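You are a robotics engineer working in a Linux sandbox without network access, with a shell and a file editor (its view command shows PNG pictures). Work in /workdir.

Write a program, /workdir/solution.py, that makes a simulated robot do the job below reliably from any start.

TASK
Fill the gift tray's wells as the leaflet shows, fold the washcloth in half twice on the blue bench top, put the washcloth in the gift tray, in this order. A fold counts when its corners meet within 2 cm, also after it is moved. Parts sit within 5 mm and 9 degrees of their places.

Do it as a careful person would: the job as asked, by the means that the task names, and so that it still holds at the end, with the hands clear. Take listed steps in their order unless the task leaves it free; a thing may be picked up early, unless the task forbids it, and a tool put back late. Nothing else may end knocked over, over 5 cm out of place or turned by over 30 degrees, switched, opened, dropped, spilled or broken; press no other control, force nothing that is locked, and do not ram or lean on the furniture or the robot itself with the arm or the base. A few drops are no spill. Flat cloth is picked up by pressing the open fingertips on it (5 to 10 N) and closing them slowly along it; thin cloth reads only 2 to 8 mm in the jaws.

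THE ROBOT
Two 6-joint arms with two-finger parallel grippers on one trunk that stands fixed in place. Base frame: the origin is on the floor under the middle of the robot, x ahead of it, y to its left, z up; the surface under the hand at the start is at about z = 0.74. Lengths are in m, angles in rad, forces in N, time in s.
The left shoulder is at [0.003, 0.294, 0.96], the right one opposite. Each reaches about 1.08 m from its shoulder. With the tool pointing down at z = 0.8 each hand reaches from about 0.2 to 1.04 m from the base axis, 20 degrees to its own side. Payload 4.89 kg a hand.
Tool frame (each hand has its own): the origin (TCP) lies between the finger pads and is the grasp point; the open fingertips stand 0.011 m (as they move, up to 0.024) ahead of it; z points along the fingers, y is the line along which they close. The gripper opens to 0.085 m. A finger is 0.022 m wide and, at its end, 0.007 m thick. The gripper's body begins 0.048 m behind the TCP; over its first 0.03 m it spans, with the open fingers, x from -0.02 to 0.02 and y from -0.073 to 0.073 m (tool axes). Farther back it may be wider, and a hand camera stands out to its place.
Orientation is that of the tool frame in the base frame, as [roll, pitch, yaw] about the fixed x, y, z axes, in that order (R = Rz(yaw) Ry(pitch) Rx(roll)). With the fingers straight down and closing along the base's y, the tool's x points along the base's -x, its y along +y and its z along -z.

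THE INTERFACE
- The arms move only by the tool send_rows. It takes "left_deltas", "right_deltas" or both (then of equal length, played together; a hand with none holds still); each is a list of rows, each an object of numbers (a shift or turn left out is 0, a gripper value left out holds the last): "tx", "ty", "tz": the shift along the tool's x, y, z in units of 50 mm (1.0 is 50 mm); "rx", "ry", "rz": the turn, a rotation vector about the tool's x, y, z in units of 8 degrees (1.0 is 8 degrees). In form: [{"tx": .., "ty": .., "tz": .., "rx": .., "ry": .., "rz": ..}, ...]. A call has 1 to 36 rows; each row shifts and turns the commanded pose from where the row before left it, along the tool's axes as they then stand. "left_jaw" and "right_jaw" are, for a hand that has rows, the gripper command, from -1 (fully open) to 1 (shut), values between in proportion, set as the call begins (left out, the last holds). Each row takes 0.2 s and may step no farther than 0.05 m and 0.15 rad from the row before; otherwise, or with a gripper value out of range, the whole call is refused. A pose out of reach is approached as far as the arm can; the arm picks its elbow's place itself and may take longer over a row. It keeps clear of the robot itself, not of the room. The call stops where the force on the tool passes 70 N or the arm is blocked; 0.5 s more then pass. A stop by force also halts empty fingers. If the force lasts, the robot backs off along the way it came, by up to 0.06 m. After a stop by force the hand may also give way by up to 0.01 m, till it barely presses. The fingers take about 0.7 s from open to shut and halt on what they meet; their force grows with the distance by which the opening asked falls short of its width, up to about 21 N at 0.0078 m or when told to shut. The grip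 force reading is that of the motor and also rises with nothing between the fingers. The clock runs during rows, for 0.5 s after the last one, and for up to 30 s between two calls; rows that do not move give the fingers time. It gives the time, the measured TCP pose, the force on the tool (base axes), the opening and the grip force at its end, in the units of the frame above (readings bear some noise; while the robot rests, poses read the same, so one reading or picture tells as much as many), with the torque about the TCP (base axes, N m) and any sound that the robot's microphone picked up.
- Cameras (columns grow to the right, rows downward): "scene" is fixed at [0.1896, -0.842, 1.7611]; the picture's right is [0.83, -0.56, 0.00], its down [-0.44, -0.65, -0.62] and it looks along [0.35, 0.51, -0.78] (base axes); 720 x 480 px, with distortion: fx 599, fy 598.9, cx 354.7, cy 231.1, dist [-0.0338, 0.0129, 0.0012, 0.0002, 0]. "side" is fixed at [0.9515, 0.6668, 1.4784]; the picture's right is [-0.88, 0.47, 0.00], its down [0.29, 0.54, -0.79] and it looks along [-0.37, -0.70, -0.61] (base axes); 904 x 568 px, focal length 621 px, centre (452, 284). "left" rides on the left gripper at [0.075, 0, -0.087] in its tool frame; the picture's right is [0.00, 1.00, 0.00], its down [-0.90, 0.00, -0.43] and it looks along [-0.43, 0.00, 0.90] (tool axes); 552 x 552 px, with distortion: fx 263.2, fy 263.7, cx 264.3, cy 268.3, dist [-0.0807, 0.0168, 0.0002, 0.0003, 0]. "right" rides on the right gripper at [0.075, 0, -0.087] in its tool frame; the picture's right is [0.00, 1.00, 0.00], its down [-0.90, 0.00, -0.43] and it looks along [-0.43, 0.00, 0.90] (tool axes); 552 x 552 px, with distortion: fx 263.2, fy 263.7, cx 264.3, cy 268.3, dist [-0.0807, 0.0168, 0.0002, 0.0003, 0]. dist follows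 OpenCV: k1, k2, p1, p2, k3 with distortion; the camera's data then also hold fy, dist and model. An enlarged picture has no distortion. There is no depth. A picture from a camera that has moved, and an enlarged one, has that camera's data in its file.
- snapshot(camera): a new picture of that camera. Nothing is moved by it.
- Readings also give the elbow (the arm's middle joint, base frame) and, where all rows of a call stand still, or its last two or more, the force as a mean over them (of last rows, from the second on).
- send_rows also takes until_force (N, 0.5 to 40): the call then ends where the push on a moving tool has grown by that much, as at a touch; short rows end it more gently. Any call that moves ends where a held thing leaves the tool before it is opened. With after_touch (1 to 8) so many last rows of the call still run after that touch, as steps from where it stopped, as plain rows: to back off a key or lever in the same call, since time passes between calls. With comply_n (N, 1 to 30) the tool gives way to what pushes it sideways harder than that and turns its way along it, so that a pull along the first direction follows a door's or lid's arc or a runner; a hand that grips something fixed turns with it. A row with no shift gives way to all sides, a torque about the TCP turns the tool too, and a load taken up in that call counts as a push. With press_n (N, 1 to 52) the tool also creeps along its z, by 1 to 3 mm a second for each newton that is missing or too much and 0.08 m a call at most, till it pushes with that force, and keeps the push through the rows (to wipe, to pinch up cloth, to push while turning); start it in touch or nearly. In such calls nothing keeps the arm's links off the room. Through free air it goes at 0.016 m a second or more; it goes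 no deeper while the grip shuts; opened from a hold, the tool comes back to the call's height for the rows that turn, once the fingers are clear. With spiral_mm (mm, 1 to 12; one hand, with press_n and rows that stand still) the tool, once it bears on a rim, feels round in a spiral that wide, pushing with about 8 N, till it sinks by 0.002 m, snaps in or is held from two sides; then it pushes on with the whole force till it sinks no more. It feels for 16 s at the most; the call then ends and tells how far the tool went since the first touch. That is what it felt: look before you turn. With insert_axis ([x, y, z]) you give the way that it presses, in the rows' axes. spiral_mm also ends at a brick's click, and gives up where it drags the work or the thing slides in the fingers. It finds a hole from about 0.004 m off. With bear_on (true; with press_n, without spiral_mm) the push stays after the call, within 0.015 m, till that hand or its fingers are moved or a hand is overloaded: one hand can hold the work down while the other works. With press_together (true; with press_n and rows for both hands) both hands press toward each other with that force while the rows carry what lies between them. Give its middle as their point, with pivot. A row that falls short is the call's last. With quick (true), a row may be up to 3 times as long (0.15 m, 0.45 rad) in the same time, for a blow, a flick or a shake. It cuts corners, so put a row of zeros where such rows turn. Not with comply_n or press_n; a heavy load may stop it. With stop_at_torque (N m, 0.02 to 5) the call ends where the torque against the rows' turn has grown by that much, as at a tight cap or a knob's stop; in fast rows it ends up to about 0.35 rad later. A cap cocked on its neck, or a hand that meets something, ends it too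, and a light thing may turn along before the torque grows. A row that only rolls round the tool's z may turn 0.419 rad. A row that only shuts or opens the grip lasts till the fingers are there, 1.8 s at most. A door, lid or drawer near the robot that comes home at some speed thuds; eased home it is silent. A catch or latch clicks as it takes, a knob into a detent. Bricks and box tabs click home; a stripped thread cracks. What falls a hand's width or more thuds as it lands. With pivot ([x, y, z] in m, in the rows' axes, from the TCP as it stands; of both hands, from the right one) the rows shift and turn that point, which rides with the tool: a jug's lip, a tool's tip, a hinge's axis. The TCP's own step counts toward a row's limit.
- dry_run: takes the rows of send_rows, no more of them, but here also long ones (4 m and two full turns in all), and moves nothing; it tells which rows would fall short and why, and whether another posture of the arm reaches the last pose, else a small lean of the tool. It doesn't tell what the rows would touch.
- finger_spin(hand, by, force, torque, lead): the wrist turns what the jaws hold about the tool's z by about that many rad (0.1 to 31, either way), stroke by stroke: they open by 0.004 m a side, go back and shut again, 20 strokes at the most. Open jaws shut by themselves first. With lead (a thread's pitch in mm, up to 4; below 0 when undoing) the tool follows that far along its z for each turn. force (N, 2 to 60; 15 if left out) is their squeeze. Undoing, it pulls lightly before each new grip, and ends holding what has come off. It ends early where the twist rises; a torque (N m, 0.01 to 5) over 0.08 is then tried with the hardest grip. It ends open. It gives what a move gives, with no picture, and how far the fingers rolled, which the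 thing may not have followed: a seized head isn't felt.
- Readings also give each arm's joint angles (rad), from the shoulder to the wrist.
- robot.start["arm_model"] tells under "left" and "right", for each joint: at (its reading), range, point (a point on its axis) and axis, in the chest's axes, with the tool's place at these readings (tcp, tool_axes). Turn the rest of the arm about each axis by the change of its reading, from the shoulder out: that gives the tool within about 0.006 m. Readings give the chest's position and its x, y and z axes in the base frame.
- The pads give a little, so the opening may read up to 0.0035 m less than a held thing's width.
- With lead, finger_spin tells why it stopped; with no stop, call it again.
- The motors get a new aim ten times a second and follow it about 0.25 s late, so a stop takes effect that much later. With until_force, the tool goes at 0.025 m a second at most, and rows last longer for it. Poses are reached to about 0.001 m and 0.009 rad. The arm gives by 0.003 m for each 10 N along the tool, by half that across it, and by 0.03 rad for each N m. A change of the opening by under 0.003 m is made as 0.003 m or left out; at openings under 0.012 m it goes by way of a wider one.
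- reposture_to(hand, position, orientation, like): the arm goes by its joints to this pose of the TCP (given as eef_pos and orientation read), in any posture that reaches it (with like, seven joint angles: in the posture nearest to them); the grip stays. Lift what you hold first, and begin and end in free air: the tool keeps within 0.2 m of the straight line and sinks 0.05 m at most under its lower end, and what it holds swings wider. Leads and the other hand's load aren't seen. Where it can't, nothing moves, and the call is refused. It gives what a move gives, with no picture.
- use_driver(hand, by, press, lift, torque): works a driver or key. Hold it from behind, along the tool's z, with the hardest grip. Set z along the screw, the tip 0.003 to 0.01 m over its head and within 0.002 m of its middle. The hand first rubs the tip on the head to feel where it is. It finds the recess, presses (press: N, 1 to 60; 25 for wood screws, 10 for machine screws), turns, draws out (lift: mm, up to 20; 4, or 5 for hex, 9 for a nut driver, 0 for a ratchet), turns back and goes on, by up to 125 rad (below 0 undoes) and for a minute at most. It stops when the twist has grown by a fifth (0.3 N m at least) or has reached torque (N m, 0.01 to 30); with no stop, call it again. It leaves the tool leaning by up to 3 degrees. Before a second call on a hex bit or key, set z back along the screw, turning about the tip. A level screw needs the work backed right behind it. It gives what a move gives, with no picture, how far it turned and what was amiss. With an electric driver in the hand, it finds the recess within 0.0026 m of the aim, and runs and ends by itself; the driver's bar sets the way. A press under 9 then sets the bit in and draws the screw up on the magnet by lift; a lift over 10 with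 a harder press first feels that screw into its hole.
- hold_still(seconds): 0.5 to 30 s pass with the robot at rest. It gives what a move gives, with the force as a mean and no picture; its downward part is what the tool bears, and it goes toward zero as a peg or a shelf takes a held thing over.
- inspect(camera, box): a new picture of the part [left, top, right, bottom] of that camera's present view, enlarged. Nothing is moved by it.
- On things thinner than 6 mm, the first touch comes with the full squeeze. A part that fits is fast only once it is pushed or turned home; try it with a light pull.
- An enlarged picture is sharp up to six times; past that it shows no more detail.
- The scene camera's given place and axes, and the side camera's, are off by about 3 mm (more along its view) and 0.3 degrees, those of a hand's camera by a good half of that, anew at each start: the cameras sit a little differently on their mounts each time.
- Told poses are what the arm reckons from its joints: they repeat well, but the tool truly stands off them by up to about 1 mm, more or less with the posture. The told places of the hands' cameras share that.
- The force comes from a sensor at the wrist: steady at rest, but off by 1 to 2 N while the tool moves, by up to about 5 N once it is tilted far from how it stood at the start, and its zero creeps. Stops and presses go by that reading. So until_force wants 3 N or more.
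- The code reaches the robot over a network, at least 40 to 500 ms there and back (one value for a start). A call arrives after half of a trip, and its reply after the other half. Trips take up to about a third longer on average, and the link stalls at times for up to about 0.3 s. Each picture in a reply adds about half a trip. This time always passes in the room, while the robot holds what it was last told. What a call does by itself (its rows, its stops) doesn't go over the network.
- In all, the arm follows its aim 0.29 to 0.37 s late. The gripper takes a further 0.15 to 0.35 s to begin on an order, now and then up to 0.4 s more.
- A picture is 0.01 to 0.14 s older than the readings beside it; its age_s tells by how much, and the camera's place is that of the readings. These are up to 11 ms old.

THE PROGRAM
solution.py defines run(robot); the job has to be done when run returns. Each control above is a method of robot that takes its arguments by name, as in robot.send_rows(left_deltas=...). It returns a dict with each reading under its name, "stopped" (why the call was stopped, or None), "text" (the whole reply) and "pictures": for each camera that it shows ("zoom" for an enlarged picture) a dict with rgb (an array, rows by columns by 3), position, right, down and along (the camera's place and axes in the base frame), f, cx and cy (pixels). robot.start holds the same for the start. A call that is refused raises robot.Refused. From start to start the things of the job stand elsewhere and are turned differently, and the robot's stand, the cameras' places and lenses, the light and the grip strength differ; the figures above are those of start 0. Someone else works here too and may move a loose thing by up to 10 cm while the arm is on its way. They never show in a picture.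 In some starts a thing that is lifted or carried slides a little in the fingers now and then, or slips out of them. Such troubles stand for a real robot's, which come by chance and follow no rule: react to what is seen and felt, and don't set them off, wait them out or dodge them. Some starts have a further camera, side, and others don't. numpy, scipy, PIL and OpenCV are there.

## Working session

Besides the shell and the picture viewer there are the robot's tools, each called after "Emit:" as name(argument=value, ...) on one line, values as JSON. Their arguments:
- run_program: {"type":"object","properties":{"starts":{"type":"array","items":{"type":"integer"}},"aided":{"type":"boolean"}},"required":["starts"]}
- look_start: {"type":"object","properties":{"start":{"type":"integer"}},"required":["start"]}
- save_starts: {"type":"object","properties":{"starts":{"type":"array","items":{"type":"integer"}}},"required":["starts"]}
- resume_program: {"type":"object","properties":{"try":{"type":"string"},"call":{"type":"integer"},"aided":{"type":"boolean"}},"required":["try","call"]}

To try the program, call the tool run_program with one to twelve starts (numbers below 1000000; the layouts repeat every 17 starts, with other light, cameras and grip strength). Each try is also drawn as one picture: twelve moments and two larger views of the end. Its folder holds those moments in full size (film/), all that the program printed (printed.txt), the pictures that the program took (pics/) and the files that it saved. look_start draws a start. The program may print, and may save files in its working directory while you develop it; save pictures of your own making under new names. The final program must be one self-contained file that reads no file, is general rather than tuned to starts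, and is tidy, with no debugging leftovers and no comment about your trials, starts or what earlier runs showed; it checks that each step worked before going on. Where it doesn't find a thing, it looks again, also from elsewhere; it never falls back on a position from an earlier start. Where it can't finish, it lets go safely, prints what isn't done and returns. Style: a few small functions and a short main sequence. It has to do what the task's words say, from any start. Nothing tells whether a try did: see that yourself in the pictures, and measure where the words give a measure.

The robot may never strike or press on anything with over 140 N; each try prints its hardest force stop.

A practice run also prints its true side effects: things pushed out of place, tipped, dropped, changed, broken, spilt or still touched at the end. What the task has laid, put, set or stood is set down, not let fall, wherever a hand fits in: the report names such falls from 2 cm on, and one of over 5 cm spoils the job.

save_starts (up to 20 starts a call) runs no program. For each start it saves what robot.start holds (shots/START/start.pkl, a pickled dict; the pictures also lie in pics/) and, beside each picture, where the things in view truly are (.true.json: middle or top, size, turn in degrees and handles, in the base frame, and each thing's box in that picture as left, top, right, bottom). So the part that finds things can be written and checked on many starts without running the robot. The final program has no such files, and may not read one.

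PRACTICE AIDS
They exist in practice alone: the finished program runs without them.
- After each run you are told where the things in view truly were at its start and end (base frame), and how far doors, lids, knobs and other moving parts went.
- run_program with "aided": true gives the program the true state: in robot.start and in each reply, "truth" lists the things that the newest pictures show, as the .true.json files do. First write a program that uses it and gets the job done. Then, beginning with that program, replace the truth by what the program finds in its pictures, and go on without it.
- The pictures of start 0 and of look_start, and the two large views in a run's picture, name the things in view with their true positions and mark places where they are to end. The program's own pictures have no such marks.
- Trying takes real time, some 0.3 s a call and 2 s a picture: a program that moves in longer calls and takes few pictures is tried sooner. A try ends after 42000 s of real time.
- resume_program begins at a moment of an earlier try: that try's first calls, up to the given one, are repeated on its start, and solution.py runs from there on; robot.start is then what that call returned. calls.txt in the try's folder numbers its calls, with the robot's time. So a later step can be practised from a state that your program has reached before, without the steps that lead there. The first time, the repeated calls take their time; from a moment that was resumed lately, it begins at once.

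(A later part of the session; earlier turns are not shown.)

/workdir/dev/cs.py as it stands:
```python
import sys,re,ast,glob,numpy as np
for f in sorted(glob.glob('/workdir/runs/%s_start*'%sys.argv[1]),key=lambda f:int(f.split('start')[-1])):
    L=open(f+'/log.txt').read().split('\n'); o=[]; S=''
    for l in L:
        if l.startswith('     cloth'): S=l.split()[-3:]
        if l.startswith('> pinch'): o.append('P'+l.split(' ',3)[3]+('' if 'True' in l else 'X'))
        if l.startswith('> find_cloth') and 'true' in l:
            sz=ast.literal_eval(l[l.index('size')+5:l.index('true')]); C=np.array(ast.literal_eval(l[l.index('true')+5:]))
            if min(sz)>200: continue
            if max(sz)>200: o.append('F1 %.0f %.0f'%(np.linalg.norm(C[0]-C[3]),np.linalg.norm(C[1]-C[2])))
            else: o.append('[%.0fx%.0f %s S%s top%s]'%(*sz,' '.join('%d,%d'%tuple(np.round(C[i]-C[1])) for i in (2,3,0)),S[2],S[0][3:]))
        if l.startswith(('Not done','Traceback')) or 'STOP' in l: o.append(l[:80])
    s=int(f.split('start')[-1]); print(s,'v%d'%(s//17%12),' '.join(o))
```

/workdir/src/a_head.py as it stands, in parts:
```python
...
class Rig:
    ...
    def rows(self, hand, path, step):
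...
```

Emit:
run_program(starts=[418,435,452,469,477,496,514,535,554,572,593,599], aided=true)

```text
start 418: the program ran to its end; ended at 189 s after 84 calls; force stops 0; side effects: none; picture: runs/020_start418/film.png
truly, at the start (base frame, m): gift tray middle [0.587, -0.38, 0.756], turned -8.0 degrees; shampoo miniature middle [0.877, 0.333, 0.784], turned -30.0 degrees; cologne miniature middle [0.728, 0.356, 0.784], turned -122.0 degrees; lotion miniature middle [0.518, 0.384, 0.784], turned 87.0 degrees; bath salt jar middle [0.816, 0.424, 0.766], turned -155.0 degrees; face cream jar middle [0.683, 0.494, 0.766], turned 22.0 degrees; body scrub jar middle [0.673, 0.246, 0.766], turned -43.0 degrees; washcloth middle [0.598, -0.007, 0.743], its own corners [[0.433, 0.096, 0.743], [0.495, -0.172, 0.743], [0.766, -0.111, 0.743], [0.704, 0.16, 0.744]], 100% lying open; blue bench top top [0.73, 0.0, 0.74], turned 90.0 degrees; gift tray top [0.578, -0.442, 0.745], turned -8.0 degrees
truly, at the end (base frame, m): gift tray middle [0.587, -0.38, 0.756], turned -8.0 degrees; shampoo miniature middle [0.877, 0.333, 0.784], turned -30.0 degrees; cologne miniature middle [0.728, 0.356, 0.784], turned -122.0 degrees; lotion miniature middle [0.518, 0.384, 0.784], turned 87.0 degrees; bath salt jar middle [0.816, 0.424, 0.766], turned -155.0 degrees; face cream jar middle [0.683, 0.494, 0.766], turned 22.0 degrees; body scrub jar middle [0.673, 0.246, 0.766], turned -43.0 degrees; washcloth middle [0.674, 0.014, 0.743], its own corners [[0.518, 0.129, 0.743], [0.563, -0.144, 0.743], [0.824, -0.1, 0.745], [0.79, 0.167, 0.743]], 99% lying open; blue bench top top [0.73, 0.0, 0.74], turned 90.0 degrees; leaflet middle [0.916, 0.028, 0.873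], turned -83.0 degrees

start 435: the program ran to its end; ended at 153 s after 84 calls; force stops 0; side effects: none; picture: runs/020_start435/film.png
truly, at the start (base frame, m): gift tray middle [0.587, -0.38, 0.756], turned -8.0 degrees; shampoo miniature middle [0.877, 0.333, 0.784], turned -30.0 degrees; cologne miniature middle [0.728, 0.356, 0.784], turned -122.0 degrees; lotion miniature middle [0.518, 0.384, 0.784], turned 87.0 degrees; bath salt jar middle [0.816, 0.424, 0.766], turned -155.0 degrees; face cream jar middle [0.683, 0.494, 0.766], turned 22.0 degrees; body scrub jar middle [0.673, 0.246, 0.766], turned -43.0 degrees; washcloth middle [0.598, -0.007, 0.743], its own corners [[0.433, 0.096, 0.743], [0.495, -0.172, 0.743], [0.766, -0.111, 0.743], [0.704, 0.16, 0.744]], 100% lying open; blue bench top top [0.73, 0.0, 0.74], turned 90.0 degrees; gift tray top [0.578, -0.442, 0.745], turned -8.0 degrees; leaflet middle [0.883, 0.017, 0.873], turned -89.0 degrees
truly, at the end (base frame, m): gift tray middle [0.587, -0.38, 0.756], turned -8.0 degrees; shampoo miniature middle [0.877, 0.333, 0.784], turned -30.0 degrees; cologne miniature middle [0.728, 0.356, 0.784], turned -122.0 degrees; lotion miniature middle [0.518, 0.384, 0.784], turned 87.0 degrees; bath salt jar middle [0.816, 0.424, 0.766], turned -155.0 degrees; face cream jar middle [0.683, 0.494, 0.766], turned 22.0 degrees; body scrub jar middle [0.673, 0.246, 0.766], turned -43.0 degrees; washcloth middle [0.683, 0.022, 0.744], its own corners [[0.553, 0.165, 0.743], [0.543, -0.112, 0.743], [0.803, -0.12, 0.744], [0.826, 0.151, 0.743]], 98% lying open; blue bench top top [0.73, 0.0, 0.74], turned 90.0 degrees; gift tray top [0.578, -0.442, 0.745], turned -8.0 degrees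; leaflet middle [0.919, 0.013, 0.873], turned -92.0 degrees

start 452: the program ran to its end; ended at 159 s after 84 calls; force stops 0; side effects: none; picture: runs/020_start452/film.png
truly, at the start (base frame, m): gift tray middle [0.587, -0.38, 0.756], turned -8.0 degrees; shampoo miniature middle [0.877, 0.334, 0.784], turned -30.0 degrees; cologne miniature middle [0.728, 0.356, 0.784], turned -122.0 degrees; lotion miniature middle [0.518, 0.384, 0.784], turned 87.0 degrees; bath salt jar middle [0.816, 0.424, 0.766], turned -155.0 degrees; face cream jar middle [0.683, 0.495, 0.766], turned 22.0 degrees; body scrub jar middle [0.673, 0.247, 0.766], turned -43.0 degrees; washcloth middle [0.598, -0.007, 0.743], its own corners [[0.433, 0.096, 0.743], [0.495, -0.172, 0.743], [0.766, -0.111, 0.743], [0.704, 0.16, 0.744]], 100% lying open; blue bench top top [0.73, 0.0, 0.74], turned 90.0 degrees; gift tray top [0.578, -0.442, 0.745], turned -8.0 degrees; leaflet middle [0.883, 0.018, 0.873], turned -89.0 degrees
truly, at the end (base frame, m): gift tray middle [0.587, -0.38, 0.756], turned -8.0 degrees; shampoo miniature middle [0.877, 0.334, 0.784], turned -30.0 degrees; cologne miniature middle [0.728, 0.356, 0.784], turned -122.0 degrees; lotion miniature middle [0.518, 0.384, 0.784], turned 87.0 degrees; bath salt jar middle [0.816, 0.424, 0.766], turned -155.0 degrees; face cream jar middle [0.683, 0.495, 0.766], turned 22.0 degrees; body scrub jar middle [0.673, 0.247, 0.766], turned -43.0 degrees; washcloth middle [0.662, 0.016, 0.744], its own corners [[0.522, 0.146, 0.743], [0.535, -0.13, 0.743], [0.802, -0.109, 0.743], [0.787, 0.159, 0.744]], 97% lying open; blue bench top top [0.73, 0.0, 0.74], turned 90.0 degrees; gift tray top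 [0.578, -0.442, 0.745], turned -8.0 degrees; leaflet middle [0.896, 0.019, 0.873], turned -88.0 degrees

start 469: the program ran to its end; ended at 145 s after 84 calls; force stops 0; side effects: none; picture: runs/020_start469/film.png
truly, at the start (base frame, m): gift tray middle [0.587, -0.38, 0.756], turned -8.0 degrees; shampoo miniature middle [0.877, 0.333, 0.784], turned -30.0 degrees; cologne miniature middle [0.728, 0.356, 0.784], turned -122.0 degrees; lotion miniature middle [0.518, 0.384, 0.784], turned 87.0 degrees; bath salt jar middle [0.816, 0.424, 0.766], turned -155.0 degrees; face cream jar middle [0.683, 0.494, 0.766], turned 22.0 degrees; body scrub jar middle [0.673, 0.246, 0.766], turned -43.0 degrees; washcloth middle [0.598, -0.007, 0.743], its own corners [[0.433, 0.096, 0.743], [0.495, -0.172, 0.743], [0.766, -0.111, 0.743], [0.704, 0.16, 0.744]], 100% lying open; blue bench top top [0.73, 0.0, 0.74], turned 90.0 degrees; gift tray top [0.578, -0.442, 0.745], turned -8.0 degrees; leaflet middle [0.883, 0.017, 0.873], turned -89.0 degrees
truly, at the end (base frame, m): gift tray middle [0.587, -0.38, 0.756], turned -8.0 degrees; shampoo miniature middle [0.877, 0.333, 0.784], turned -30.0 degrees; cologne miniature middle [0.728, 0.356, 0.784], turned -122.0 degrees; lotion miniature middle [0.518, 0.384, 0.784], turned 87.0 degrees; bath salt jar middle [0.816, 0.424, 0.766], turned -155.0 degrees; face cream jar middle [0.683, 0.494, 0.766], turned 22.0 degrees; body scrub jar middle [0.673, 0.246, 0.766], turned -43.0 degrees; washcloth middle [0.69, 0.024, 0.743], its own corners [[0.541, 0.146, 0.744], [0.571, -0.13, 0.743], [0.832, -0.096, 0.744], [0.812, 0.177, 0.744]], 99% lying open; blue bench top top [0.73, 0.0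, 0.74], turned 90.0 degrees; gift tray top [0.578, -0.442, 0.745], turned -8.0 degrees; leaflet middle [0.929, 0.027, 0.873], turned -84.0 degrees

start 477: the program ran to its end; ended at 106 s after 63 calls; force stops 0; side effects: none; picture: runs/020_start477/film.png
truly, at the start (base frame, m): gift tray middle [0.78, -0.505, 0.756], turned -100.0 degrees; shampoo miniature middle [0.709, 0.177, 0.784], turned 104.0 degrees; cologne miniature middle [0.691, 0.349, 0.784], turned -42.0 degrees; lotion miniature middle [0.584, 0.061, 0.784], turned -156.0 degrees; bath salt jar middle [0.656, 0.1, 0.766], turned -91.0 degrees; face cream jar middle [0.538, 0.153, 0.766], turned -90.0 degrees; body scrub jar middle [0.904, 0.225, 0.766], turned 43.0 degrees; washcloth middle [0.71, -0.12, 0.743], its own corners [[0.546, -0.015, 0.743], [0.604, -0.284, 0.743], [0.876, -0.227, 0.743], [0.819, 0.045, 0.744]], 100% lying open; blue bench top top [0.83, -0.15, 0.74], turned 90.0 degrees; gift tray top [0.719, -0.494, 0.745], turned -100.0 degrees
truly, at the end (base frame, m): gift tray middle [0.78, -0.505, 0.756], turned -100.0 degrees; shampoo miniature middle [0.709, 0.177, 0.784], turned 104.0 degrees; cologne miniature middle [0.691, 0.349, 0.784], turned -42.0 degrees; lotion miniature middle [0.584, 0.061, 0.784], turned -156.0 degrees; bath salt jar middle [0.656, 0.1, 0.766], turned -91.0 degrees; face cream jar middle [0.538, 0.153, 0.766], turned -90.0 degrees; body scrub jar middle [0.904, 0.225, 0.766], turned 43.0 degrees; washcloth middle [0.718, -0.487, 0.76], its own corners [[0.648, -0.533, 0.768], [0.654, -0.544, 0.748], [0.645, -0.544, 0.754], [0.641, -0.544, 0.76]], 25% lying open; blue bench top top [0.83, -0.15, 0.74],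 turned 90.0 degrees; gift tray top [0.719, -0.494, 0.745], turned -100.0 degrees

start 496: the program ran to its end; ended at 121 s after 63 calls; force stops 0; side effects: none; picture: runs/020_start496/film.png
truly, at the start (base frame, m): gift tray middle [0.762, -0.426, 0.756], turned 42.0 degrees; shampoo miniature middle [0.946, 0.25, 0.784], turned 91.0 degrees; cologne miniature middle [0.695, 0.367, 0.784], turned -143.0 degrees; lotion miniature middle [0.68, 0.201, 0.784], turned 59.0 degrees; bath salt jar middle [0.617, 0.42, 0.766], turned 10.0 degrees; face cream jar middle [0.741, 0.289, 0.766], turned -21.0 degrees; body scrub jar middle [0.883, 0.451, 0.766], turned 89.0 degrees; washcloth middle [0.746, 0.0, 0.743], its own corners [[0.593, 0.12, 0.743], [0.626, -0.153, 0.743], [0.901, -0.121, 0.743], [0.869, 0.154, 0.744]], 100% lying open; blue bench top top [0.88, 0.0, 0.74], turned 90.0 degrees; gift tray top [0.804, -0.472, 0.745], turned 42.0 degrees
truly, at the end (base frame, m): gift tray middle [0.762, -0.426, 0.756], turned 42.0 degrees; shampoo miniature middle [0.946, 0.25, 0.784], turned 91.0 degrees; cologne miniature middle [0.695, 0.367, 0.784], turned -143.0 degrees; lotion miniature middle [0.68, 0.201, 0.784], turned 59.0 degrees; bath salt jar middle [0.617, 0.42, 0.766], turned 10.0 degrees; face cream jar middle [0.741, 0.289, 0.766], turned -21.0 degrees; body scrub jar middle [0.883, 0.451, 0.766], turned 89.0 degrees; washcloth middle [0.796, -0.468, 0.76], its own corners [[0.713, -0.47, 0.769], [0.709, -0.479, 0.748], [0.705, -0.477, 0.754], [0.701, -0.476, 0.76]], 25% lying open; blue bench top top [0.88, 0.0, 0.74], turned 90.0 degrees; gift tray top [0.804, -0.472, 0.745], turned 42.0 degrees

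start 514: the program ran to its end; ended at 120 s after 63 calls; force stops 0; side effects: none; picture: runs/020_start514/film.png
truly, at the start (base frame, m): gift tray middle [0.747, -0.436, 0.756], turned -83.0 degrees; shampoo miniature middle [0.529, 0.3, 0.784], turned -137.0 degrees; cologne miniature middle [0.714, 0.325, 0.784], turned 45.0 degrees; lotion miniature middle [0.569, 0.429, 0.784], turned -84.0 degrees; bath salt jar middle [0.608, 0.309, 0.766], turned -20.0 degrees; face cream jar middle [0.708, 0.516, 0.766], turned -34.0 degrees; body scrub jar middle [0.579, 0.492, 0.766], turned -85.0 degrees; washcloth middle [0.697, 0.028, 0.743], its own corners [[0.564, 0.171, 0.743], [0.554, -0.104, 0.743], [0.832, -0.116, 0.743], [0.843, 0.162, 0.744]], 100% lying open; blue bench top top [0.83, 0.05, 0.74], turned 90.0 degrees; gift tray top [0.685, -0.443, 0.745], turned -83.0 degrees
truly, at the end (base frame, m): gift tray middle [0.747, -0.436, 0.756], turned -83.0 degrees; shampoo miniature middle [0.529, 0.3, 0.784], turned -137.0 degrees; cologne miniature middle [0.714, 0.325, 0.784], turned 45.0 degrees; lotion miniature middle [0.569, 0.429, 0.784], turned -84.0 degrees; bath salt jar middle [0.608, 0.309, 0.766], turned -20.0 degrees; face cream jar middle [0.708, 0.516, 0.766], turned -34.0 degrees; body scrub jar middle [0.579, 0.492, 0.766], turned -85.0 degrees; washcloth middle [0.678, -0.438, 0.759], its own corners [[0.62, -0.503, 0.764], [0.618, -0.491, 0.748], [0.62, -0.498, 0.752], [0.615, -0.514, 0.756]], 26% lying open; blue bench top top [0.83, 0.05, 0.74], turned 90.0 degrees; gift tray top [0.685, -0.443, 0.745], turned -83.0 degrees

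start 535: the program ran to its end; ended at 161 s after 78 calls; force stops 0; side effects: none; picture: runs/020_start535/film.png
truly, at the start (base frame, m): gift tray middle [0.706, -0.44, 0.756], turned -43.0 degrees; shampoo miniature middle [0.738, 0.401, 0.784], turned 89.0 degrees; cologne miniature middle [0.535, 0.064, 0.784], turned 117.0 degrees; lotion miniature middle [0.666, 0.13, 0.784], turned -119.0 degrees; bath salt jar middle [0.576, 0.144, 0.766], turned -24.0 degrees; face cream jar middle [0.71, 0.213, 0.766], turned 80.0 degrees; body scrub jar middle [0.569, 0.242, 0.766], turned -158.0 degrees; washcloth middle [0.71, -0.096, 0.743], its own corners [[0.534, -0.012, 0.743], [0.626, -0.272, 0.743], [0.888, -0.181, 0.743], [0.797, 0.082, 0.744]], 100% lying open; blue bench top top [0.83, -0.1, 0.74], turned 90.0 degrees; gift tray top [0.664, -0.486, 0.745], turned -43.0 degrees
truly, at the end (base frame, m): gift tray middle [0.706, -0.44, 0.756], turned -43.0 degrees; shampoo miniature middle [0.738, 0.401, 0.784], turned 89.0 degrees; cologne miniature middle [0.535, 0.064, 0.784], turned 117.0 degrees; lotion miniature middle [0.666, 0.13, 0.784], turned -119.0 degrees; bath salt jar middle [0.576, 0.144, 0.766], turned -24.0 degrees; face cream jar middle [0.71, 0.213, 0.766], turned 80.0 degrees; body scrub jar middle [0.569, 0.242, 0.766], turned -158.0 degrees; washcloth middle [0.655, -0.489, 0.759], its own corners [[0.642, -0.573, 0.766], [0.641, -0.57, 0.748], [0.641, -0.57, 0.754], [0.652, -0.587, 0.755]], 26% lying open; blue bench top top [0.83, -0.1, 0.74], turned 90.0 degrees; gift tray top [0.664, -0.486, 0.745], turned -43.0 degrees

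start 554: the program ran to its end; ended at 122 s after 64 calls; force stops 0; side effects: none; picture: runs/020_start554/film.png
truly, at the start (base frame, m): gift tray middle [0.587, -0.38, 0.756], turned -8.0 degrees; shampoo miniature middle [0.877, 0.333, 0.784], turned -30.0 degrees; cologne miniature middle [0.728, 0.356, 0.784], turned -122.0 degrees; lotion miniature middle [0.518, 0.384, 0.784], turned 87.0 degrees; bath salt jar middle [0.816, 0.424, 0.766], turned -155.0 degrees; face cream jar middle [0.683, 0.494, 0.766], turned 22.0 degrees; body scrub jar middle [0.673, 0.246, 0.766], turned -43.0 degrees; washcloth middle [0.598, -0.007, 0.743], its own corners [[0.433, 0.096, 0.743], [0.495, -0.172, 0.743], [0.766, -0.111, 0.743], [0.704, 0.16, 0.744]], 100% lying open; blue bench top top [0.73, 0.0, 0.74], turned 90.0 degrees; gift tray top [0.578, -0.442, 0.745], turned -8.0 degrees
truly, at the end (base frame, m): gift tray middle [0.587, -0.38, 0.756], turned -8.0 degrees; shampoo miniature middle [0.877, 0.333, 0.784], turned -30.0 degrees; cologne miniature middle [0.728, 0.356, 0.784], turned -122.0 degrees; lotion miniature middle [0.518, 0.384, 0.784], turned 87.0 degrees; bath salt jar middle [0.816, 0.424, 0.766], turned -155.0 degrees; face cream jar middle [0.683, 0.494, 0.766], turned 22.0 degrees; body scrub jar middle [0.673, 0.246, 0.766], turned -43.0 degrees; washcloth middle [0.578, -0.45, 0.76], its own corners [[0.625, -0.517, 0.769], [0.64, -0.509, 0.748], [0.638, -0.521, 0.756], [0.635, -0.526, 0.761]], 25% lying open; blue bench top top [0.73, 0.0, 0.74], turned 90.0 degrees; gift tray top [0.578, -0.442, 0.745], turned -8.0 degrees

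start 572: the program ran to its end; ended at 131 s after 64 calls; force stops 0; side effects: none; picture: runs/020_start572/film.png
truly, at the start (base frame, m): gift tray middle [0.814, -0.359, 0.756], turned -53.0 degrees; shampoo miniature middle [0.696, 0.26, 0.784], turned -87.0 degrees; cologne miniature middle [0.802, 0.494, 0.784], turned 107.0 degrees; lotion miniature middle [0.642, 0.313, 0.784], turned 68.0 degrees; bath salt jar middle [0.851, 0.314, 0.766], turned -19.0 degrees; face cream jar middle [0.774, 0.28, 0.766], turned 162.0 degrees; body scrub jar middle [0.886, 0.389, 0.766], turned 17.0 degrees; washcloth middle [0.713, 0.058, 0.743], its own corners [[0.559, 0.177, 0.743], [0.593, -0.096, 0.743], [0.869, -0.063, 0.743], [0.836, 0.213, 0.744]], 100% lying open; blue bench top top [0.88, 0.05, 0.74], turned 90.0 degrees; gift tray top [0.765, -0.397, 0.745], turned -53.0 degrees
truly, at the end (base frame, m): gift tray middle [0.814, -0.359, 0.756], turned -53.0 degrees; shampoo miniature middle [0.696, 0.26, 0.784], turned -87.0 degrees; cologne miniature middle [0.802, 0.494, 0.784], turned 107.0 degrees; lotion miniature middle [0.642, 0.313, 0.784], turned 68.0 degrees; bath salt jar middle [0.851, 0.314, 0.766], turned -19.0 degrees; face cream jar middle [0.774, 0.28, 0.766], turned 162.0 degrees; body scrub jar middle [0.886, 0.389, 0.766], turned 17.0 degrees; washcloth middle [0.759, -0.402, 0.757], its own corners [[0.75, -0.483, 0.771], [0.752, -0.493, 0.748], [0.754, -0.495, 0.756], [0.755, -0.496, 0.762]], 26% lying open; blue bench top top [0.88, 0.05, 0.74], turned 90.0 degrees; gift tray top [0.765, -0.397, 0.745], turned -53.0 degrees

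start 593: the program ran to its end; ended at 137 s after 63 calls; force stops 0; side effects: none; picture: runs/020_start593/film.png
truly, at the start (base frame, m): gift tray middle [0.806, -0.429, 0.756], turned 172.0 degrees; shampoo miniature middle [0.689, 0.249, 0.784], turned -13.0 degrees; cologne miniature middle [0.76, 0.185, 0.784], turned -43.0 degrees; lotion miniature middle [0.72, 0.353, 0.784], turned -45.0 degrees; bath salt jar middle [0.59, 0.273, 0.766], turned -119.0 degrees; face cream jar middle [0.943, 0.354, 0.766], turned 53.0 degrees; body scrub jar middle [0.634, 0.34, 0.766], turned -2.0 degrees; washcloth middle [0.76, -0.02, 0.743], its own corners [[0.596, 0.086, 0.743], [0.654, -0.183, 0.743], [0.926, -0.127, 0.743], [0.869, 0.145, 0.744]], 100% lying open; blue bench top top [0.88, -0.05, 0.74], turned 90.0 degrees; gift tray top [0.814, -0.367, 0.745], turned 172.0 degrees
truly, at the end (base frame, m): gift tray middle [0.806, -0.429, 0.756], turned 172.0 degrees; shampoo miniature middle [0.689, 0.249, 0.784], turned -13.0 degrees; cologne miniature middle [0.76, 0.185, 0.784], turned -43.0 degrees; lotion miniature middle [0.72, 0.353, 0.784], turned -45.0 degrees; bath salt jar middle [0.59, 0.273, 0.766], turned -119.0 degrees; face cream jar middle [0.943, 0.354, 0.766], turned 53.0 degrees; body scrub jar middle [0.634, 0.34, 0.766], turned -2.0 degrees; washcloth middle [0.812, -0.378, 0.76], its own corners [[0.861, -0.449, 0.766], [0.855, -0.449, 0.748], [0.858, -0.443, 0.753], [0.874, -0.448, 0.754]], 26% lying open; blue bench top top [0.88, -0.05, 0.74], turned 90.0 degrees; gift tray top [0.814, -0.367, 0.745], turned 172.0 degrees

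start 599: the program ran to its end; ended at 109 s after 63 calls; force stops 0; side effects: none; picture: runs/020_start599/film.png
truly, at the start (base frame, m): gift tray middle [0.746, -0.436, 0.756], turned -83.0 degrees; shampoo miniature middle [0.529, 0.299, 0.784], turned -137.0 degrees; cologne miniature middle [0.714, 0.324, 0.784], turned 45.0 degrees; lotion miniature middle [0.57, 0.429, 0.784], turned -84.0 degrees; bath salt jar middle [0.608, 0.308, 0.766], turned -20.0 degrees; face cream jar middle [0.708, 0.516, 0.766], turned -34.0 degrees; body scrub jar middle [0.58, 0.492, 0.766], turned -85.0 degrees; washcloth middle [0.697, 0.028, 0.743], its own corners [[0.564, 0.17, 0.743], [0.554, -0.105, 0.743], [0.831, -0.116, 0.743], [0.843, 0.161, 0.744]], 100% lying open; blue bench top top [0.83, 0.05, 0.74], turned 90.0 degrees; gift tray top [0.684, -0.443, 0.745], turned -83.0 degrees
truly, at the end (base frame, m): gift tray middle [0.746, -0.436, 0.756], turned -83.0 degrees; shampoo miniature middle [0.529, 0.299, 0.784], turned -137.0 degrees; cologne miniature middle [0.714, 0.324, 0.784], turned 45.0 degrees; lotion miniature middle [0.57, 0.429, 0.784], turned -84.0 degrees; bath salt jar middle [0.608, 0.308, 0.766], turned -20.0 degrees; face cream jar middle [0.708, 0.516, 0.766], turned -34.0 degrees; body scrub jar middle [0.58, 0.492, 0.766], turned -85.0 degrees; washcloth middle [0.679, -0.458, 0.763], its own corners [[0.632, -0.531, 0.769], [0.617, -0.471, 0.751], [0.625, -0.513, 0.748], [0.631, -0.537, 0.748]], 23% lying open; blue bench top top [0.83, 0.05, 0.74], turned 90.0 degrees; gift tray top [0.684, -0.443, 0.745], turned -83.0 degrees
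```

```bash
cd /workdir && grep -h SCAN runs/017_start*/log.txt; python3 dev/cs.py 017 | tail -8
```

```text
grep: runs/017_start*/log.txt: No such file or directory
```

```bash
cd /workdir; ls runs | sed 's/_start.*//' | uniq -c | tail -6 | tr '\n' ' '; echo; grep -h SCAN runs/020_start*/log.txt; python3 dev/cs.py 020 | tail -8
```

```text
     12 012      12 013       6 014       8 015      12 016      12 020 
SCAN 0.03 0.003 | l g5.2 far [3, -12] near 15 hang [15, 22, -15] | r g4.0 far [-10, 1] near 13 hang [3, -34, 0]
SCAN 0.03 0.001 | l g4.0 far [-4, -4] near 8 hang [11, 32, -2] | r g4.0 far [-10, 1] near -1 hang [4, -33, 2]
SCAN 0.03 -0.001 | l g4.0 far [-2, -7] near 9 hang [10, 30, -3] | r g5.6 far [-6, 1] near 2 hang [6, -33, 0]
SCAN 0.03 -0.003 | l g4.4 far [-2, -2] near 8 hang [6, 33, -1] | r g5.6 far [-4, 3] near 2 hang [7, -33, -1]
SCAN 0.03 -0.005 | l g3.6 far [1, -6] near 7 hang [6, 29, -5] | r g5.2 far [-4, 1] near 7 hang [4, -34, 0]
SCAN 0.03 -0.008 | l g3.2 far [3, -8] near 10 hang [8, 28, -2] | r g2.3 far [-6, 1] near 7 hang [11, -18, -30]
SCAN 0.03 -0.011 | l g5.2 far [6, -7] near 9 hang [7, 28, -6] | r g4.4 far [3, 1] near 4 hang [7, -26, -16]
SCAN 0.03 0.006 | l g5.2 far [-3, -5] near 6 hang [19, 26, -10] | r g4.8 far [-20, 1] near 12 hang [-2, -32, 2]
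SCAN 0.036 0.003 | l g4.4 far [-13, -5] near 19 hang [9, 23, -14] | r g4.4 far [-12, 2] near 15 hang [6, -34, 0]
SCAN 0.036 0.001 | l g4.1 far [-8, -3] near 8 hang [9, 31, 0] | r g4.1 far [-9, 6] near 11 hang [11, -27, 0]
SCAN 0.036 -0.001 | l g4.1 far [-6, -6] near 11 hang [10, 29, 0] | r g4.1 far [-10, 1] near 3 hang [6, -33, 1]
SCAN 0.036 -0.003 | l g4.4 far [-4, -4] near 12 hang [9, 31, -2] | r g6.3 far [-7, 2] near -1 hang [7, -30, 6]
SCAN 0.036 -0.005 | l g4.1 far [-3, -5] near 12 hang [9, 30, -2] | r g4.8 far [-5, 2] near 0 hang [4, -34, 3]
SCAN 0.036 -0.008 | l g4.1 far [3, -4] near 16 hang [11, 30, -3] | r g4.1 far [-7, 3] near -1 hang [2, -32, 1]
SCAN 0.036 -0.011 | l g3.3 far [2, -2] near 10 hang [4, 34, -6] | r g4.1 far [-2, 1] near 0 hang [3, -34, 2]
SCAN 0.036 0.006 | l g4.1 far [-4, -6] near 14 hang [19, 28, -12] | r g4.1 far [-16, 4] near 4 hang [7, -30, 4]
SCAN 0.042 0.003 | l g4.8 far [-15, -6] near 17 hang [9, 27, -2] | r g4.3 far [-16, 4] near 19 hang [7, -30, 0]
SCAN 0.042 0.001 | l g5.3 far [-17, 0] near 7 hang [6, 34, 5] | r g4.3 far [-15, 3] near 6 hang [7, -30, 1]
SCAN 0.042 -0.001 | l g4.8 far [-17, -2] near 0 hang [8, 32, 5] | r g6.0 far [-9, 4] near 0 hang [9, -30, -1]
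SCAN 0.042 -0.003 | l g4.8 far [-7, -5] near 0 hang [9, 30, 1] | r g4.8 far [-9, 6] near 0 hang [8, -28, -1]
SCAN 0.042 -0.005 | l g4.3 far [-6, -5] near 9 hang [9, 30, 0] | r g4.8 far [-15, 7] near 0 hang [0, -28, 10]
SCAN 0.042 -0.008 | l g4.8 far [-3, -5] near 12 hang [9, 31, 0] | r g6.0 far [-11, 4] near 2 hang [1, -31, 10]
SCAN 0.042 -0.011 | l g4.8 far [1, -7] near 13 hang [9, 29, -2] | r g6.5 far [0, 5] near -1 hang [6, -31, 0]
SCAN 0.042 0.006 | l g4.8 far [-6, -7] near 14 hang [17, 27, -11] | r g4.8 far [-6, 4] near 7 hang [20, -28, -21]
SCAN 0.036 0.003 | l g4.0 far [-5, -8] near 15 hang [11, 26, -14] | r g4.0 far [-19, 4] near 21 hang [-2, -31, 5]
SCAN 0.036 0.001 | l g4.3 far [-9, -5] near 5 hang [8, 31, 0] | r g5.9 far [-8, 4] near 7 hang [5, -31, 3]
SCAN 0.036 -0.001 | l g5.9 far [-6, -5] near 9 hang [6, 30, 0] | r g4.0 far [-6, 4] near 4 hang [8, -29, 2]
SCAN 0.036 -0.003 | l g4.3 far [-5, -5] near 9 hang [6, 30, -1] | r g4.0 far [-5, 3] near 7 hang [6, -30, 4]
SCAN 0.036 -0.005 | l g4.3 far [-4, -3] near 10 hang [6, 32, -1] | r g4.0 far [-13, 6] near 9 hang [-2, -28, 7]
SCAN 0.036 -0.008 | l g4.3 far [2, -5] near 9 hang [8, 29, -5] | r g5.9 far [-6, 1] near 2 hang [1, -32, 1]
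SCAN 0.036 -0.011 | l g3.6 far [0, -3] near 10 hang [4, 33, 0] | r g4.3 far [5, 13] near 1 hang [9, -22, -2]
SCAN 0.036 0.006 | l g3.6 far [-7, -5] near 14 hang [18, 36, -5] | r g4.0 far [-15, 4] near 0 hang [7, -30, 1]
477 v4 P[3.9, 3.9] F1 15 9 P[10.1] [136x142 2,-6 -2,-8 3,2 S11 top71] P[15.7] [143x139 -9,-2 -13,-2 -8,10 S13 top82]
496 v5 P[4.4, 6.3] F1 17 11 P[12.0] [135x140 3,-9 -1,-11 8,-5 S11 top71] P[18.9] [140x138 -4,-1 -8,-3 -3,9 S13 top84]
514 v6 P[4.8, 4.0] F1 17 11 P[8.4] [136x145 2,-9 -4,-22 2,-13 S22 top72] P[16.8] [144x143 2,-7 -4,-23 2,-12 S23 top77]
535 v7 P[3.5, 5.7] F1 9 8 P[8.9] [137x128 0,-5 -2,-21 1,-9 S21 top73] P[15.7] [140x144 0,0 -3,-20 -1,-3 S20 top8]
554 v8 P[4.4, 4.4] F1 14 9 P[11.1] [136x141 2,-8 -1,-8 4,2 S11 top69] P[18.5] [140x143 0,-12 -3,-18 -14,-10 S18 top83]
572 v9 P[4.0, 4.0] F1 13 9 P[9.2] [136x141 2,-7 -2,-11 3,0 S11 top69] P[16.3] [141x141 0,-3 0,-4 5,9 S14 top72]
593 v10 P[5.2, 6.9] F1 20 12 P[9.9] [140x142 7,-6 2,-21 1,-12 S21 top72] P[20.4] [144x147 2,6 19,3 6,1 S19 top8]
599 v11 P[6.0, 4.4] F1 10 7 P[11.6] [135x138 0,-5 -3,-4 1,4 S9 top68] P[19.2] [144x124 -3,-43 -4,-67 -1,-62 S67 top86]
```

```bash
cd /workdir && python3 dev/cl.py fold_toward:fold_to_the 020_start496 020_start535 020_start593 020_start572 | grep -v -E 'touch_down|measure|pinch True' | cut -c1-170;  python3 dev/cl.py lay_in: 020_start599 | cut -c1-150
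```

```text
== 020_start496
19 32 pinch l(127 106 28) g14.7 F[0,1,7] r(127 -105 26) g14.1 F[0,1,7] | (-126 144 3) (-130 -134 3) (137 -137 3) (138 137 4) 55
20 38 pinch l(127 106 28) g4.4 F[-2,1,7] r(127 -105 26) g6.3 F[-2,-1,7] | (-125 141 3) (-126 -137 3) (137 -135 3) (137 135 3) 55
21 42 swing_over l(-65 99 81) g4.4 F[0,-1,-2] r(-66 -113 81) g6.1 F[1,1,0] | (-125 141 3) (-126 -137 3) (-49 -145 62) (-46 130 63) 14
22 44 swing_over l(-115 96 45) g4.4 F[0,0,-2] r(-115 -115 45) g5.7 F[1,0,1] | (-125 141 3) (-132 -137 3) (-95 -146 28) (-95 126 29) 78
23 45 swing_over l(-115 96 44) g30.4 F[0,0,-2] r(-115 -115 45) g30.0 F[1,0,0] | (-125 141 3) (-132 -137 3) (-118 -146 34) (-124 126 39) 79
24 47 swing_over l(-172 93 172) g30.4 F[0,0,-1] r(-170 -117 172) g29.6 F[1,0,0] | (-125 141 3) (-132 -137 3) (-128 -147 18) (-136 128 15) 59
> find_cloth [684.1, -13.3] yaw 6.5 size [133.9, 281.6] true [[-62.9, 145.5], [-69.6, -132.6], [-64.7, -142.2], [-73.5, 132.6]]
== 020_start535
29 54 pinch l(126 106 28) g14.9 F[-1,-1,7] r(126 -106 27) g15.1 F[-2,0,7] | (-132 137 3) (-131 -141 3) (135 -138 3) (136 137 5) 55
30 61 pinch l(126 106 28) g3.5 F[0,-1,7] r(126 -106 27) g5.7 F[-2,0,7] | (-126 137 3) (-127 -140 3) (134 -137 4) (134 136 3) 56
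31 65 swing_over l(-65 98 80) g3.5 F[1,-1,0] r(-66 -114 80) g5.7 F[-1,1,-1] | (-127 137 3) (-127 -140 3) (-51 -144 61) (-47 130 61) 1
32 67 swing_over l(-116 97 45) g3.5 F[1,-1,-1] r(-114 -116 44) g5.7 F[0,1,-1] | (-127 137 3) (-132 -140 3) (-97 -146 28) (-95 128 28) 76
33 68 swing_over l(-115 96 45) g29.7 F[0,-1,-1] r(-114 -116 44) g30.5 F[0,1,-1] | (-127 137 4) (-132 -140 3) (-120 -143 37) (-120 127 36) 77
34 71 swing_over l(-171 94 172) g29.7 F[0,0,-1] r(-172 -118 172) g30.5 F[-1,1,-1] | (-127 137 3) (-133 -140 3) (-129 -147 18) (-132 129 17) 58
> find_cloth [655.3, -121.8] yaw 18.4 size [133.6, 280.6] true [[-67.7, 142.5], [-70.6, -134.8], [-66.5, -141.4], [-72.5, 134.6]]
== 020_start593
19 35 pinch l(130 106 27) g15.5 F[-1,1,6] r(129 -105 27) g15.3 F[-1,0,8] | (-132 139 3) (-131 -138 3) (143 -135 3) (139 131 11) 56
20 41 pinch l(130 105 27) g5.2 F[0,-2,7] r(129 -105 27) g6.9 F[-1,-1,8] | (-124 141 3) (-127 -136 3) (140 -123 2) (138 132 10) 58
21 45 swing_over l(-64 99 81) g4.8 F[-1,0,1] r(-65 -113 81) g5.6 F[2,0,-1] | (-124 141 3) (-127 -136 3) (-42 -134 56) (-44 126 61) 09
22 47 swing_over l(-116 96 45) g4.8 F[0,1,1] r(-115 -115 45) g5.6 F[2,1,-1] | (-124 141 3) (-133 -136 3) (-89 -136 23) (-92 122 27) 74
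23 49 swing_over l(-116 96 45) g29.5 F[0,1,1] r(-116 -115 44) g29.5 F[2,0,-1] | (-123 140 3) (-134 -137 3) (-117 -142 30) (-117 119 32) 72
24 51 swing_over l(-172 94 172) g29.5 F[-1,0,0] r(-173 -118 171) g29.5 F[1,0,-1] | (-123 141 3) (-134 -137 3) (-124 -144 18) (-127 121 18) 61
> find_cloth [702.4, -39.1] yaw 9.9 size [134.5, 280.4] true [[-67.6, 143.9], [-68.5, -134.1], [-58.5, -140.9], [-71.1, 124.2]]
== 020_start572
19 34 pinch l(124 105 26) g24.0 F[-1,0,7] r(125 -106 27) g24.4 F[-1,0,6] | (-134 139 3) (-133 -138 3) (137 -137 5) (139 137 5) 53
20 40 pinch l(124 105 27) g11.2 F[-1,0,7] r(125 -106 27) g11.5 F[1,1,7] | (-126 138 3) (-123 -139 3) (135 -136 4) (135 137 5) 57
21 42 pinch l(124 105 27) g4.0 F[-1,0,7] r(125 -106 27) g4.0 F[-1,0,7] | (-124 138 3) (-122 -139 3) (134 -134 3) (133 135 4) 57
22 46 swing_over l(-62 98 81) g4.0 F[1,-1,2] r(-63 -113 81) g4.0 F[-1,1,1] | (-125 138 3) (-122 -139 3) (-44 -143 63) (-44 129 65) 15
23 48 swing_over l(-110 95 45) g4.0 F[2,-1,2] r(-110 -115 44) g4.0 F[0,1,1] | (-125 138 3) (-127 -140 3) (-90 -144 29) (-91 127 31) 79
24 49 swing_over l(-110 95 45) g30.0 F[2,-1,2] r(-110 -115 44) g30.0 F[0,1,1] | (-124 138 3) (-127 -140 3) (-115 -144 35) (-119 125 42) 82
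25 52 swing_over l(-163 93 172) g30.0 F[1,-1,1] r(-163 -118 172) g30.0 F[0,0,0] | (-124 138 3) (-127 -140 3) (-121 -147 18) (-132 128 15) 58
> find_cloth [657.2, 46.2] yaw 7.6 size [133.4, 280.1] true [[-64.7, 143.7], [-70.7, -134.0], [-65.6, -141.8], [-73.1, 133.7]]
== 020_start599
43 74 touch_down l(-147 583 411) g60.4 F[0,0,0] r(-31 -18 174) g60.0 F[0,0,-1] | (-66 -63 25) (-66 -67 3) (-66 -72 12) (-69 -72 18) 68
44 77 touch_down r(-31 -16 44) g60.0 F[0,-1,0] | (-66 -63 23) (-66 -67 3) (-66 -72 11) (-69 -72 17) 69
46 78 touch_down r(-31 -14 33) g60.8 F[-1,-2,8] | (-61 -61 22) (-65 -65 2) (-65 -70 8) (-67 -70 16) 68
47 80 pinch r(-30 -15 35) g46.4 F[0,-3,11] | (-59 -54 22) (-64 -58 2) (-64 -63 8) (-66 -62 15) 73
48 82 pinch r(-30 -15 36) g31.2 F[1,-2,10] | (-59 -47 22) (-64 -51 2) (-63 -56 8) (-66 -55 15) 78
49 84 pinch r(-30 -15 37) g20.0 F[0,-1,10] | (-58 -40 23) (-65 -46 3) (-64 -51 10) (-67 -50 16) 78
50 85 pinch r(-30 -15 37) g19.2 F[0,-1,10] | (-58 -40 23) (-65 -46 3) (-64 -51 10) (-67 -50 16) 78
> pinch True [19.2]
51 88 lay_in_tray r(-33 30 235) g16.4 F[0,0,-1] | (-66 7 204) (-69 24 164) (-72 12 173) (-76 9 184) 77
52 91 lay_in_tray r(43 -350 238) g15.6 F[0,0,-1] | (15 -385 213) (10 -377 169) (10 -388 181) (7 -390 194) 83
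53 94 lay_in_tray r(54 -414 73) g15.2 F[-1,-1,-1] | (27 -454 55) (22 -435 8) (22 -459 19) (20 -464 35) 19
54 96 lay_in_tray r(58 -426 53) g14.0 F[0,-2,10] | (29 -455 31) (21 -439 7) (24 -467 12) (22 -466 27) 96
55 98 lay_in_tray r(58 -426 54) g14.0 F[0,-2,8] | (29 -455 31) (21 -439 7) (24 -467 12) (22 -466 26) 96
56 99 let_go r(57 -425 50) g30.4 F[0,-1,3] | (32 -464 33) (22 -438 8) (32 -482 15) (28 -479 27) 94
57 101 let_go r(57 -426 43) g48.8 F[-1,-1,3] | (33 -472 27) (22 -435 11) (38 -487 10) (32 -487 22) 87
58 102 let_go r(57 -425 38) g66.4 F[-1,0,2] | (38 -478 33) (22 -436 10) (41 -489 9) (38 -494 25) 88
59 104 let_go r(56 -424 32) g85.2 F[-1,0,1] | (44 -486 27) (22 -437 10) (33 -483 7) (45 -499 20) 89
60 105 let_go r(57 -425 174) g85.2 F[0,0,-1] | (39 -498 29) (20 -439 11) (31 -481 8) (38 -504 8) 86
61 107 measure_cloth l(-147 583 410) g60.4 F[0,0,0] r(105 -407 340) g85.2 F[0,-1,-1] | (39 -498 29) (20 -439 11) (31 -481 8) (38 -504 8) 86
> find_cloth [686.0, -460.5] yaw 15.1 size [143.6, 123.7] true [[-70.4, -54.0], [-69.3, 7.8], [-72.5, -34.8], [-72.9, -59.6]]
```

```bash
cd /workdir && cat > dev/ct.py <<'E'
"""transfer: corners along the closing direction, relative to the hand and c1"""
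import sys,re,ast,numpy as np
for f in sys.argv[1:]:
    L=open('/workdir/runs/'+f+'/log.txt').read().split('\n'); on=False; rows=[]; Y=[]
    for l in L:
        if l.startswith('> find_cloth') and 'None' not in l: Y.append(np.radians(float(l.split('yaw ')[1].split()[0])))
        if re.match(r'\s+\d+ \d+ ',l): last=l; on=on or 'lay_in' in l
        elif on and l.startswith('     cloth'):
            m=re.search(r' r (\[[^]]*\]) g(\S+) F(\[[^]]*\])',last)
            rows.append((last.split()[2].split('/')[-1],np.array(ast.literal_eval(m[1]))*1e3,m[2],ast.literal_eval(m[3])[2],np.array(ast.literal_eval(l[l.index('[['):l.index(']]')+2]),float),l.split()[-3][3:]))
    print('==',f); k=0
    for n,p,g,F,C,top in rows:
        if n=='lay_in_tray': k+=1
        if n in('measure_cloth',) or (n=='touch_down' and p[2]>780): continue
        y=Y[-2] if k<2 else None
        if y is None:
            Cf=rows[-2][4].mean(0)[:2]-rows[-2][1][:2]; y=min((Y[-1]+j*np.pi/2 for j in range(4)),key=lambda a:Cf@[np.cos(a),np.sin(a)]+Cf@[-np.sin(a),np.cos(a)]*1.01)
        R=np.array([[np.cos(y),-np.sin(y)],[np.sin(y),np.cos(y)]]); D=np.column_stack([(C[:,:2]-p[:2])@R,C[:,2]-p[2]+23])
        print('%-11s z%.0f g%s F%d c1(%.0f %.0f %.0f)'%(n,p[2],g,F,*D[1]),*['(%.0f %.0f %.0f)'%tuple(D[i]-D[1]) for i in (2,3,0)],top)
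E
python3 dev/ct.py 020_start572 020_start496 020_start477 016_start224
```

```text
== 020_start572
touch_down  z771 g70.8 F7 c1(-35 -47 -6) (0 -5 2) (-1 -11 13) (6 -2 18) 69
pinch       z772 g54.0 F10 c1(-35 -33 -8) (0 -6 2) (-1 -12 12) (7 -4 16) 76
pinch       z775 g36.4 F10 c1(-36 -25 -10) (1 -6 2) (-1 -12 11) (8 -5 16) 79
pinch       z777 g21.1 F11 c1(-35 -22 -12) (0 -6 2) (-1 -12 10) (10 -3 16) 82
pinch       z778 g16.3 F11 c1(-36 -19 -12) (1 -5 2) (-1 -12 9) (13 -5 18) 83
lay_in_tray z975 g15.6 F-1 c1(-37 -13 -31) (-0 -8 8) (-2 -15 13) (13 -14 31) 82
lay_in_tray z977 g15.1 F-2 c1(-40 -23 -28) (-0 -6 10) (-2 -10 15) (11 -6 34) 85
lay_in_tray z812 g14.9 F-2 c1(-42 -35 -22) (0 -4 11) (-0 -6 18) (14 2 37) 22
lay_in_tray z791 g13.9 F3 c1(-41 -23 -20) (1 -2 5) (1 -5 11) (15 0 23) 96
lay_in_tray z789 g13.9 F6 c1(-42 -24 -18) (2 -3 5) (1 -5 11) (16 1 23) 95
let_go      z786 g30.4 F3 c1(-42 -31 -15) (1 -2 5) (1 -5 11) (10 3 20) 94
let_go      z782 g48.4 F2 c1(-43 -42 -11) (1 -2 6) (1 -3 13) (10 5 19) 88
let_go      z777 g66.5 F3 c1(-43 -52 -6) (1 -2 6) (1 -3 13) (10 8 20) 78
let_go      z772 g85.2 F2 c1(-42 -56 -1) (0 -3 6) (0 -4 13) (7 7 19) 72
let_go      z914 g85.2 F0 c1(-43 -56 -143) (0 -3 8) (0 -4 14) (5 9 23) 72
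== 020_start496
touch_down  z772 g66.4 F6 c1(-36 -40 -7) (2 -8 4) (-1 -10 11) (9 -6 17) 7
pinch       z773 g50.0 F11 c1(-36 -30 -8) (2 -9 3) (-1 -11 10) (8 -6 15) 72
pinch       z775 g34.0 F11 c1(-36 -23 -10) (2 -9 3) (-0 -11 10) (9 -6 15) 78
pinch       z776 g21.2 F9 c1(-35 -21 -11) (2 -8 4) (1 -13 10) (14 -3 18) 8
pinch       z776 g18.9 F10 c1(-35 -21 -12) (1 -7 4) (1 -12 10) (15 -2 18) 81
lay_in_tray z974 g17.2 F-1 c1(-38 -10 -34) (1 -9 8) (-1 -17 12) (12 -14 30) 8
lay_in_tray z978 g16.4 F-1 c1(-39 -20 -32) (-2 -7 10) (-3 -13 16) (12 -10 33) 85
lay_in_tray z812 g16.0 F-2 c1(-40 -31 -28) (-1 -6 13) (-3 -10 20) (11 -2 39) 22
lay_in_tray z791 g15.1 F6 c1(-36 -27 -20) (-3 0 6) (-5 -2 11) (8 5 21) 94
lay_in_tray z790 g15.1 F6 c1(-36 -28 -19) (-3 0 6) (-5 -2 12) (8 5 21) 94
let_go      z787 g30.4 F3 c1(-34 -34 -16) (-4 -1 5) (-7 -2 11) (4 4 19) 93
let_go      z782 g48.3 F4 c1(-34 -43 -11) (-4 0 5) (-8 -2 12) (2 6 19) 86
let_go      z778 g66.4 F3 c1(-34 -53 -7) (-5 1 5) (-9 -1 13) (1 9 20) 82
let_go      z773 g85.3 F2 c1(-32 -58 -2) (-5 -0 5) (-7 -2 13) (-0 8 18) 82
let_go      z914 g85.3 F-1 c1(-32 -59 -143) (-4 -1 6) (-8 -3 12) (-3 9 21) 84
== 020_start477
touch_down  z773 g65.5 F6 c1(-34 -42 -8) (1 -7 4) (-1 -9 12) (5 -0 16) 7
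pinch       z774 g47.6 F11 c1(-34 -32 -9) (2 -6 3) (-1 -9 11) (6 -1 15) 72
pinch       z776 g31.9 F12 c1(-34 -23 -11) (2 -7 3) (1 -10 9) (8 -5 14) 75
pinch       z776 g19.3 F8 c1(-33 -19 -11) (1 -6 2) (0 -11 9) (10 -5 14) 78
pinch       z776 g15.7 F11 c1(-34 -20 -11) (2 -6 3) (2 -11 10) (11 -4 14) 79
lay_in_tray z975 g14.3 F0 c1(-32 -10 -36) (-4 -11 11) (-6 -17 18) (5 -13 35) 78
lay_in_tray z978 g14.0 F0 c1(-30 -24 -34) (-3 -10 13) (-7 -12 22) (4 -5 39) 81
lay_in_tray z813 g13.2 F0 c1(-29 -35 -31) (-3 -8 16) (-7 -8 28) (4 3 43) 17
lay_in_tray z788 g12.3 F2 c1(-26 -31 -17) (-5 0 5) (-10 0 11) (-0 8 19) 92
lay_in_tray z786 g12.3 F4 c1(-26 -32 -15) (-5 1 5) (-10 1 11) (-1 9 18) 9
let_go      z784 g30.5 F4 c1(-24 -41 -13) (-7 1 6) (-11 1 12) (-3 12 18) 86
let_go      z781 g48.4 F5 c1(-24 -48 -10) (-8 -0 6) (-12 -0 13) (-3 12 20) 82
let_go      z778 g67.2 F3 c1(-24 -48 -7) (-8 -1 6) (-12 -1 13) (-5 11 20) 82
let_go      z772 g85.1 F1 c1(-24 -47 -1) (-8 -1 6) (-12 -2 12) (-7 10 21) 82
let_go      z915 g85.1 F0 c1(-24 -46 -144) (-9 -2 6) (-13 -2 12) (-8 10 20) 82
== 016_start224
touch_down  z772 g66.0 F7 c1(-37 -43 -7) (3 -8 7) (0 -6 13) (6 1 15) 69
pinch       z774 g48.7 F11 c1(-37 -34 -9) (4 -9 7) (1 -6 13) (7 1 15) 75
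pinch       z776 g31.3 F11 c1(-36 -25 -11) (3 -7 6) (0 -6 12) (6 1 14) 81
pinch       z777 g20.1 F10 c1(-37 -22 -12) (4 -8 7) (2 -8 14) (9 -1 15) 85
pinch       z777 g16.7 F10 c1(-37 -21 -12) (4 -8 8) (2 -8 14) (9 -1 15) 85
lay_in_tray z974 g16.1 F-1 c1(-39 -12 -29) (3 -10 7) (-0 -15 12) (11 -11 30) 82
lay_in_tray z979 g15.2 F-2 c1(-40 -22 -29) (2 -9 11) (-0 -13 20) (10 -4 36) 84
lay_in_tray z814 g15.2 F-2 c1(-40 -32 -24) (1 -9 12) (-0 -10 23) (10 3 36) 18
lay_in_tray z790 g14.3 F5 c1(-40 -25 -19) (2 -2 5) (-0 -4 11) (8 5 19) 95
lay_in_tray z789 g14.3 F6 c1(-40 -24 -18) (2 -2 5) (-1 -5 11) (8 5 19) 94
let_go      z786 g30.7 F4 c1(-40 -33 -15) (2 -2 5) (-0 -4 11) (8 6 19) 91
let_go      z781 g48.7 F5 c1(-40 -44 -10) (1 -3 5) (-0 -4 13) (9 7 19) 85
let_go      z777 g66.7 F4 c1(-41 -55 -6) (2 -2 6) (-0 -3 14) (8 9 19) 75
let_go      z772 g85.3 F3 c1(-40 -57 -1) (2 -2 6) (-0 -3 14) (6 9 19) 74
let_go      z915 g85.3 F0 c1(-40 -57 -144) (2 -2 9) (-1 -3 15) (4 11 20) 75
```

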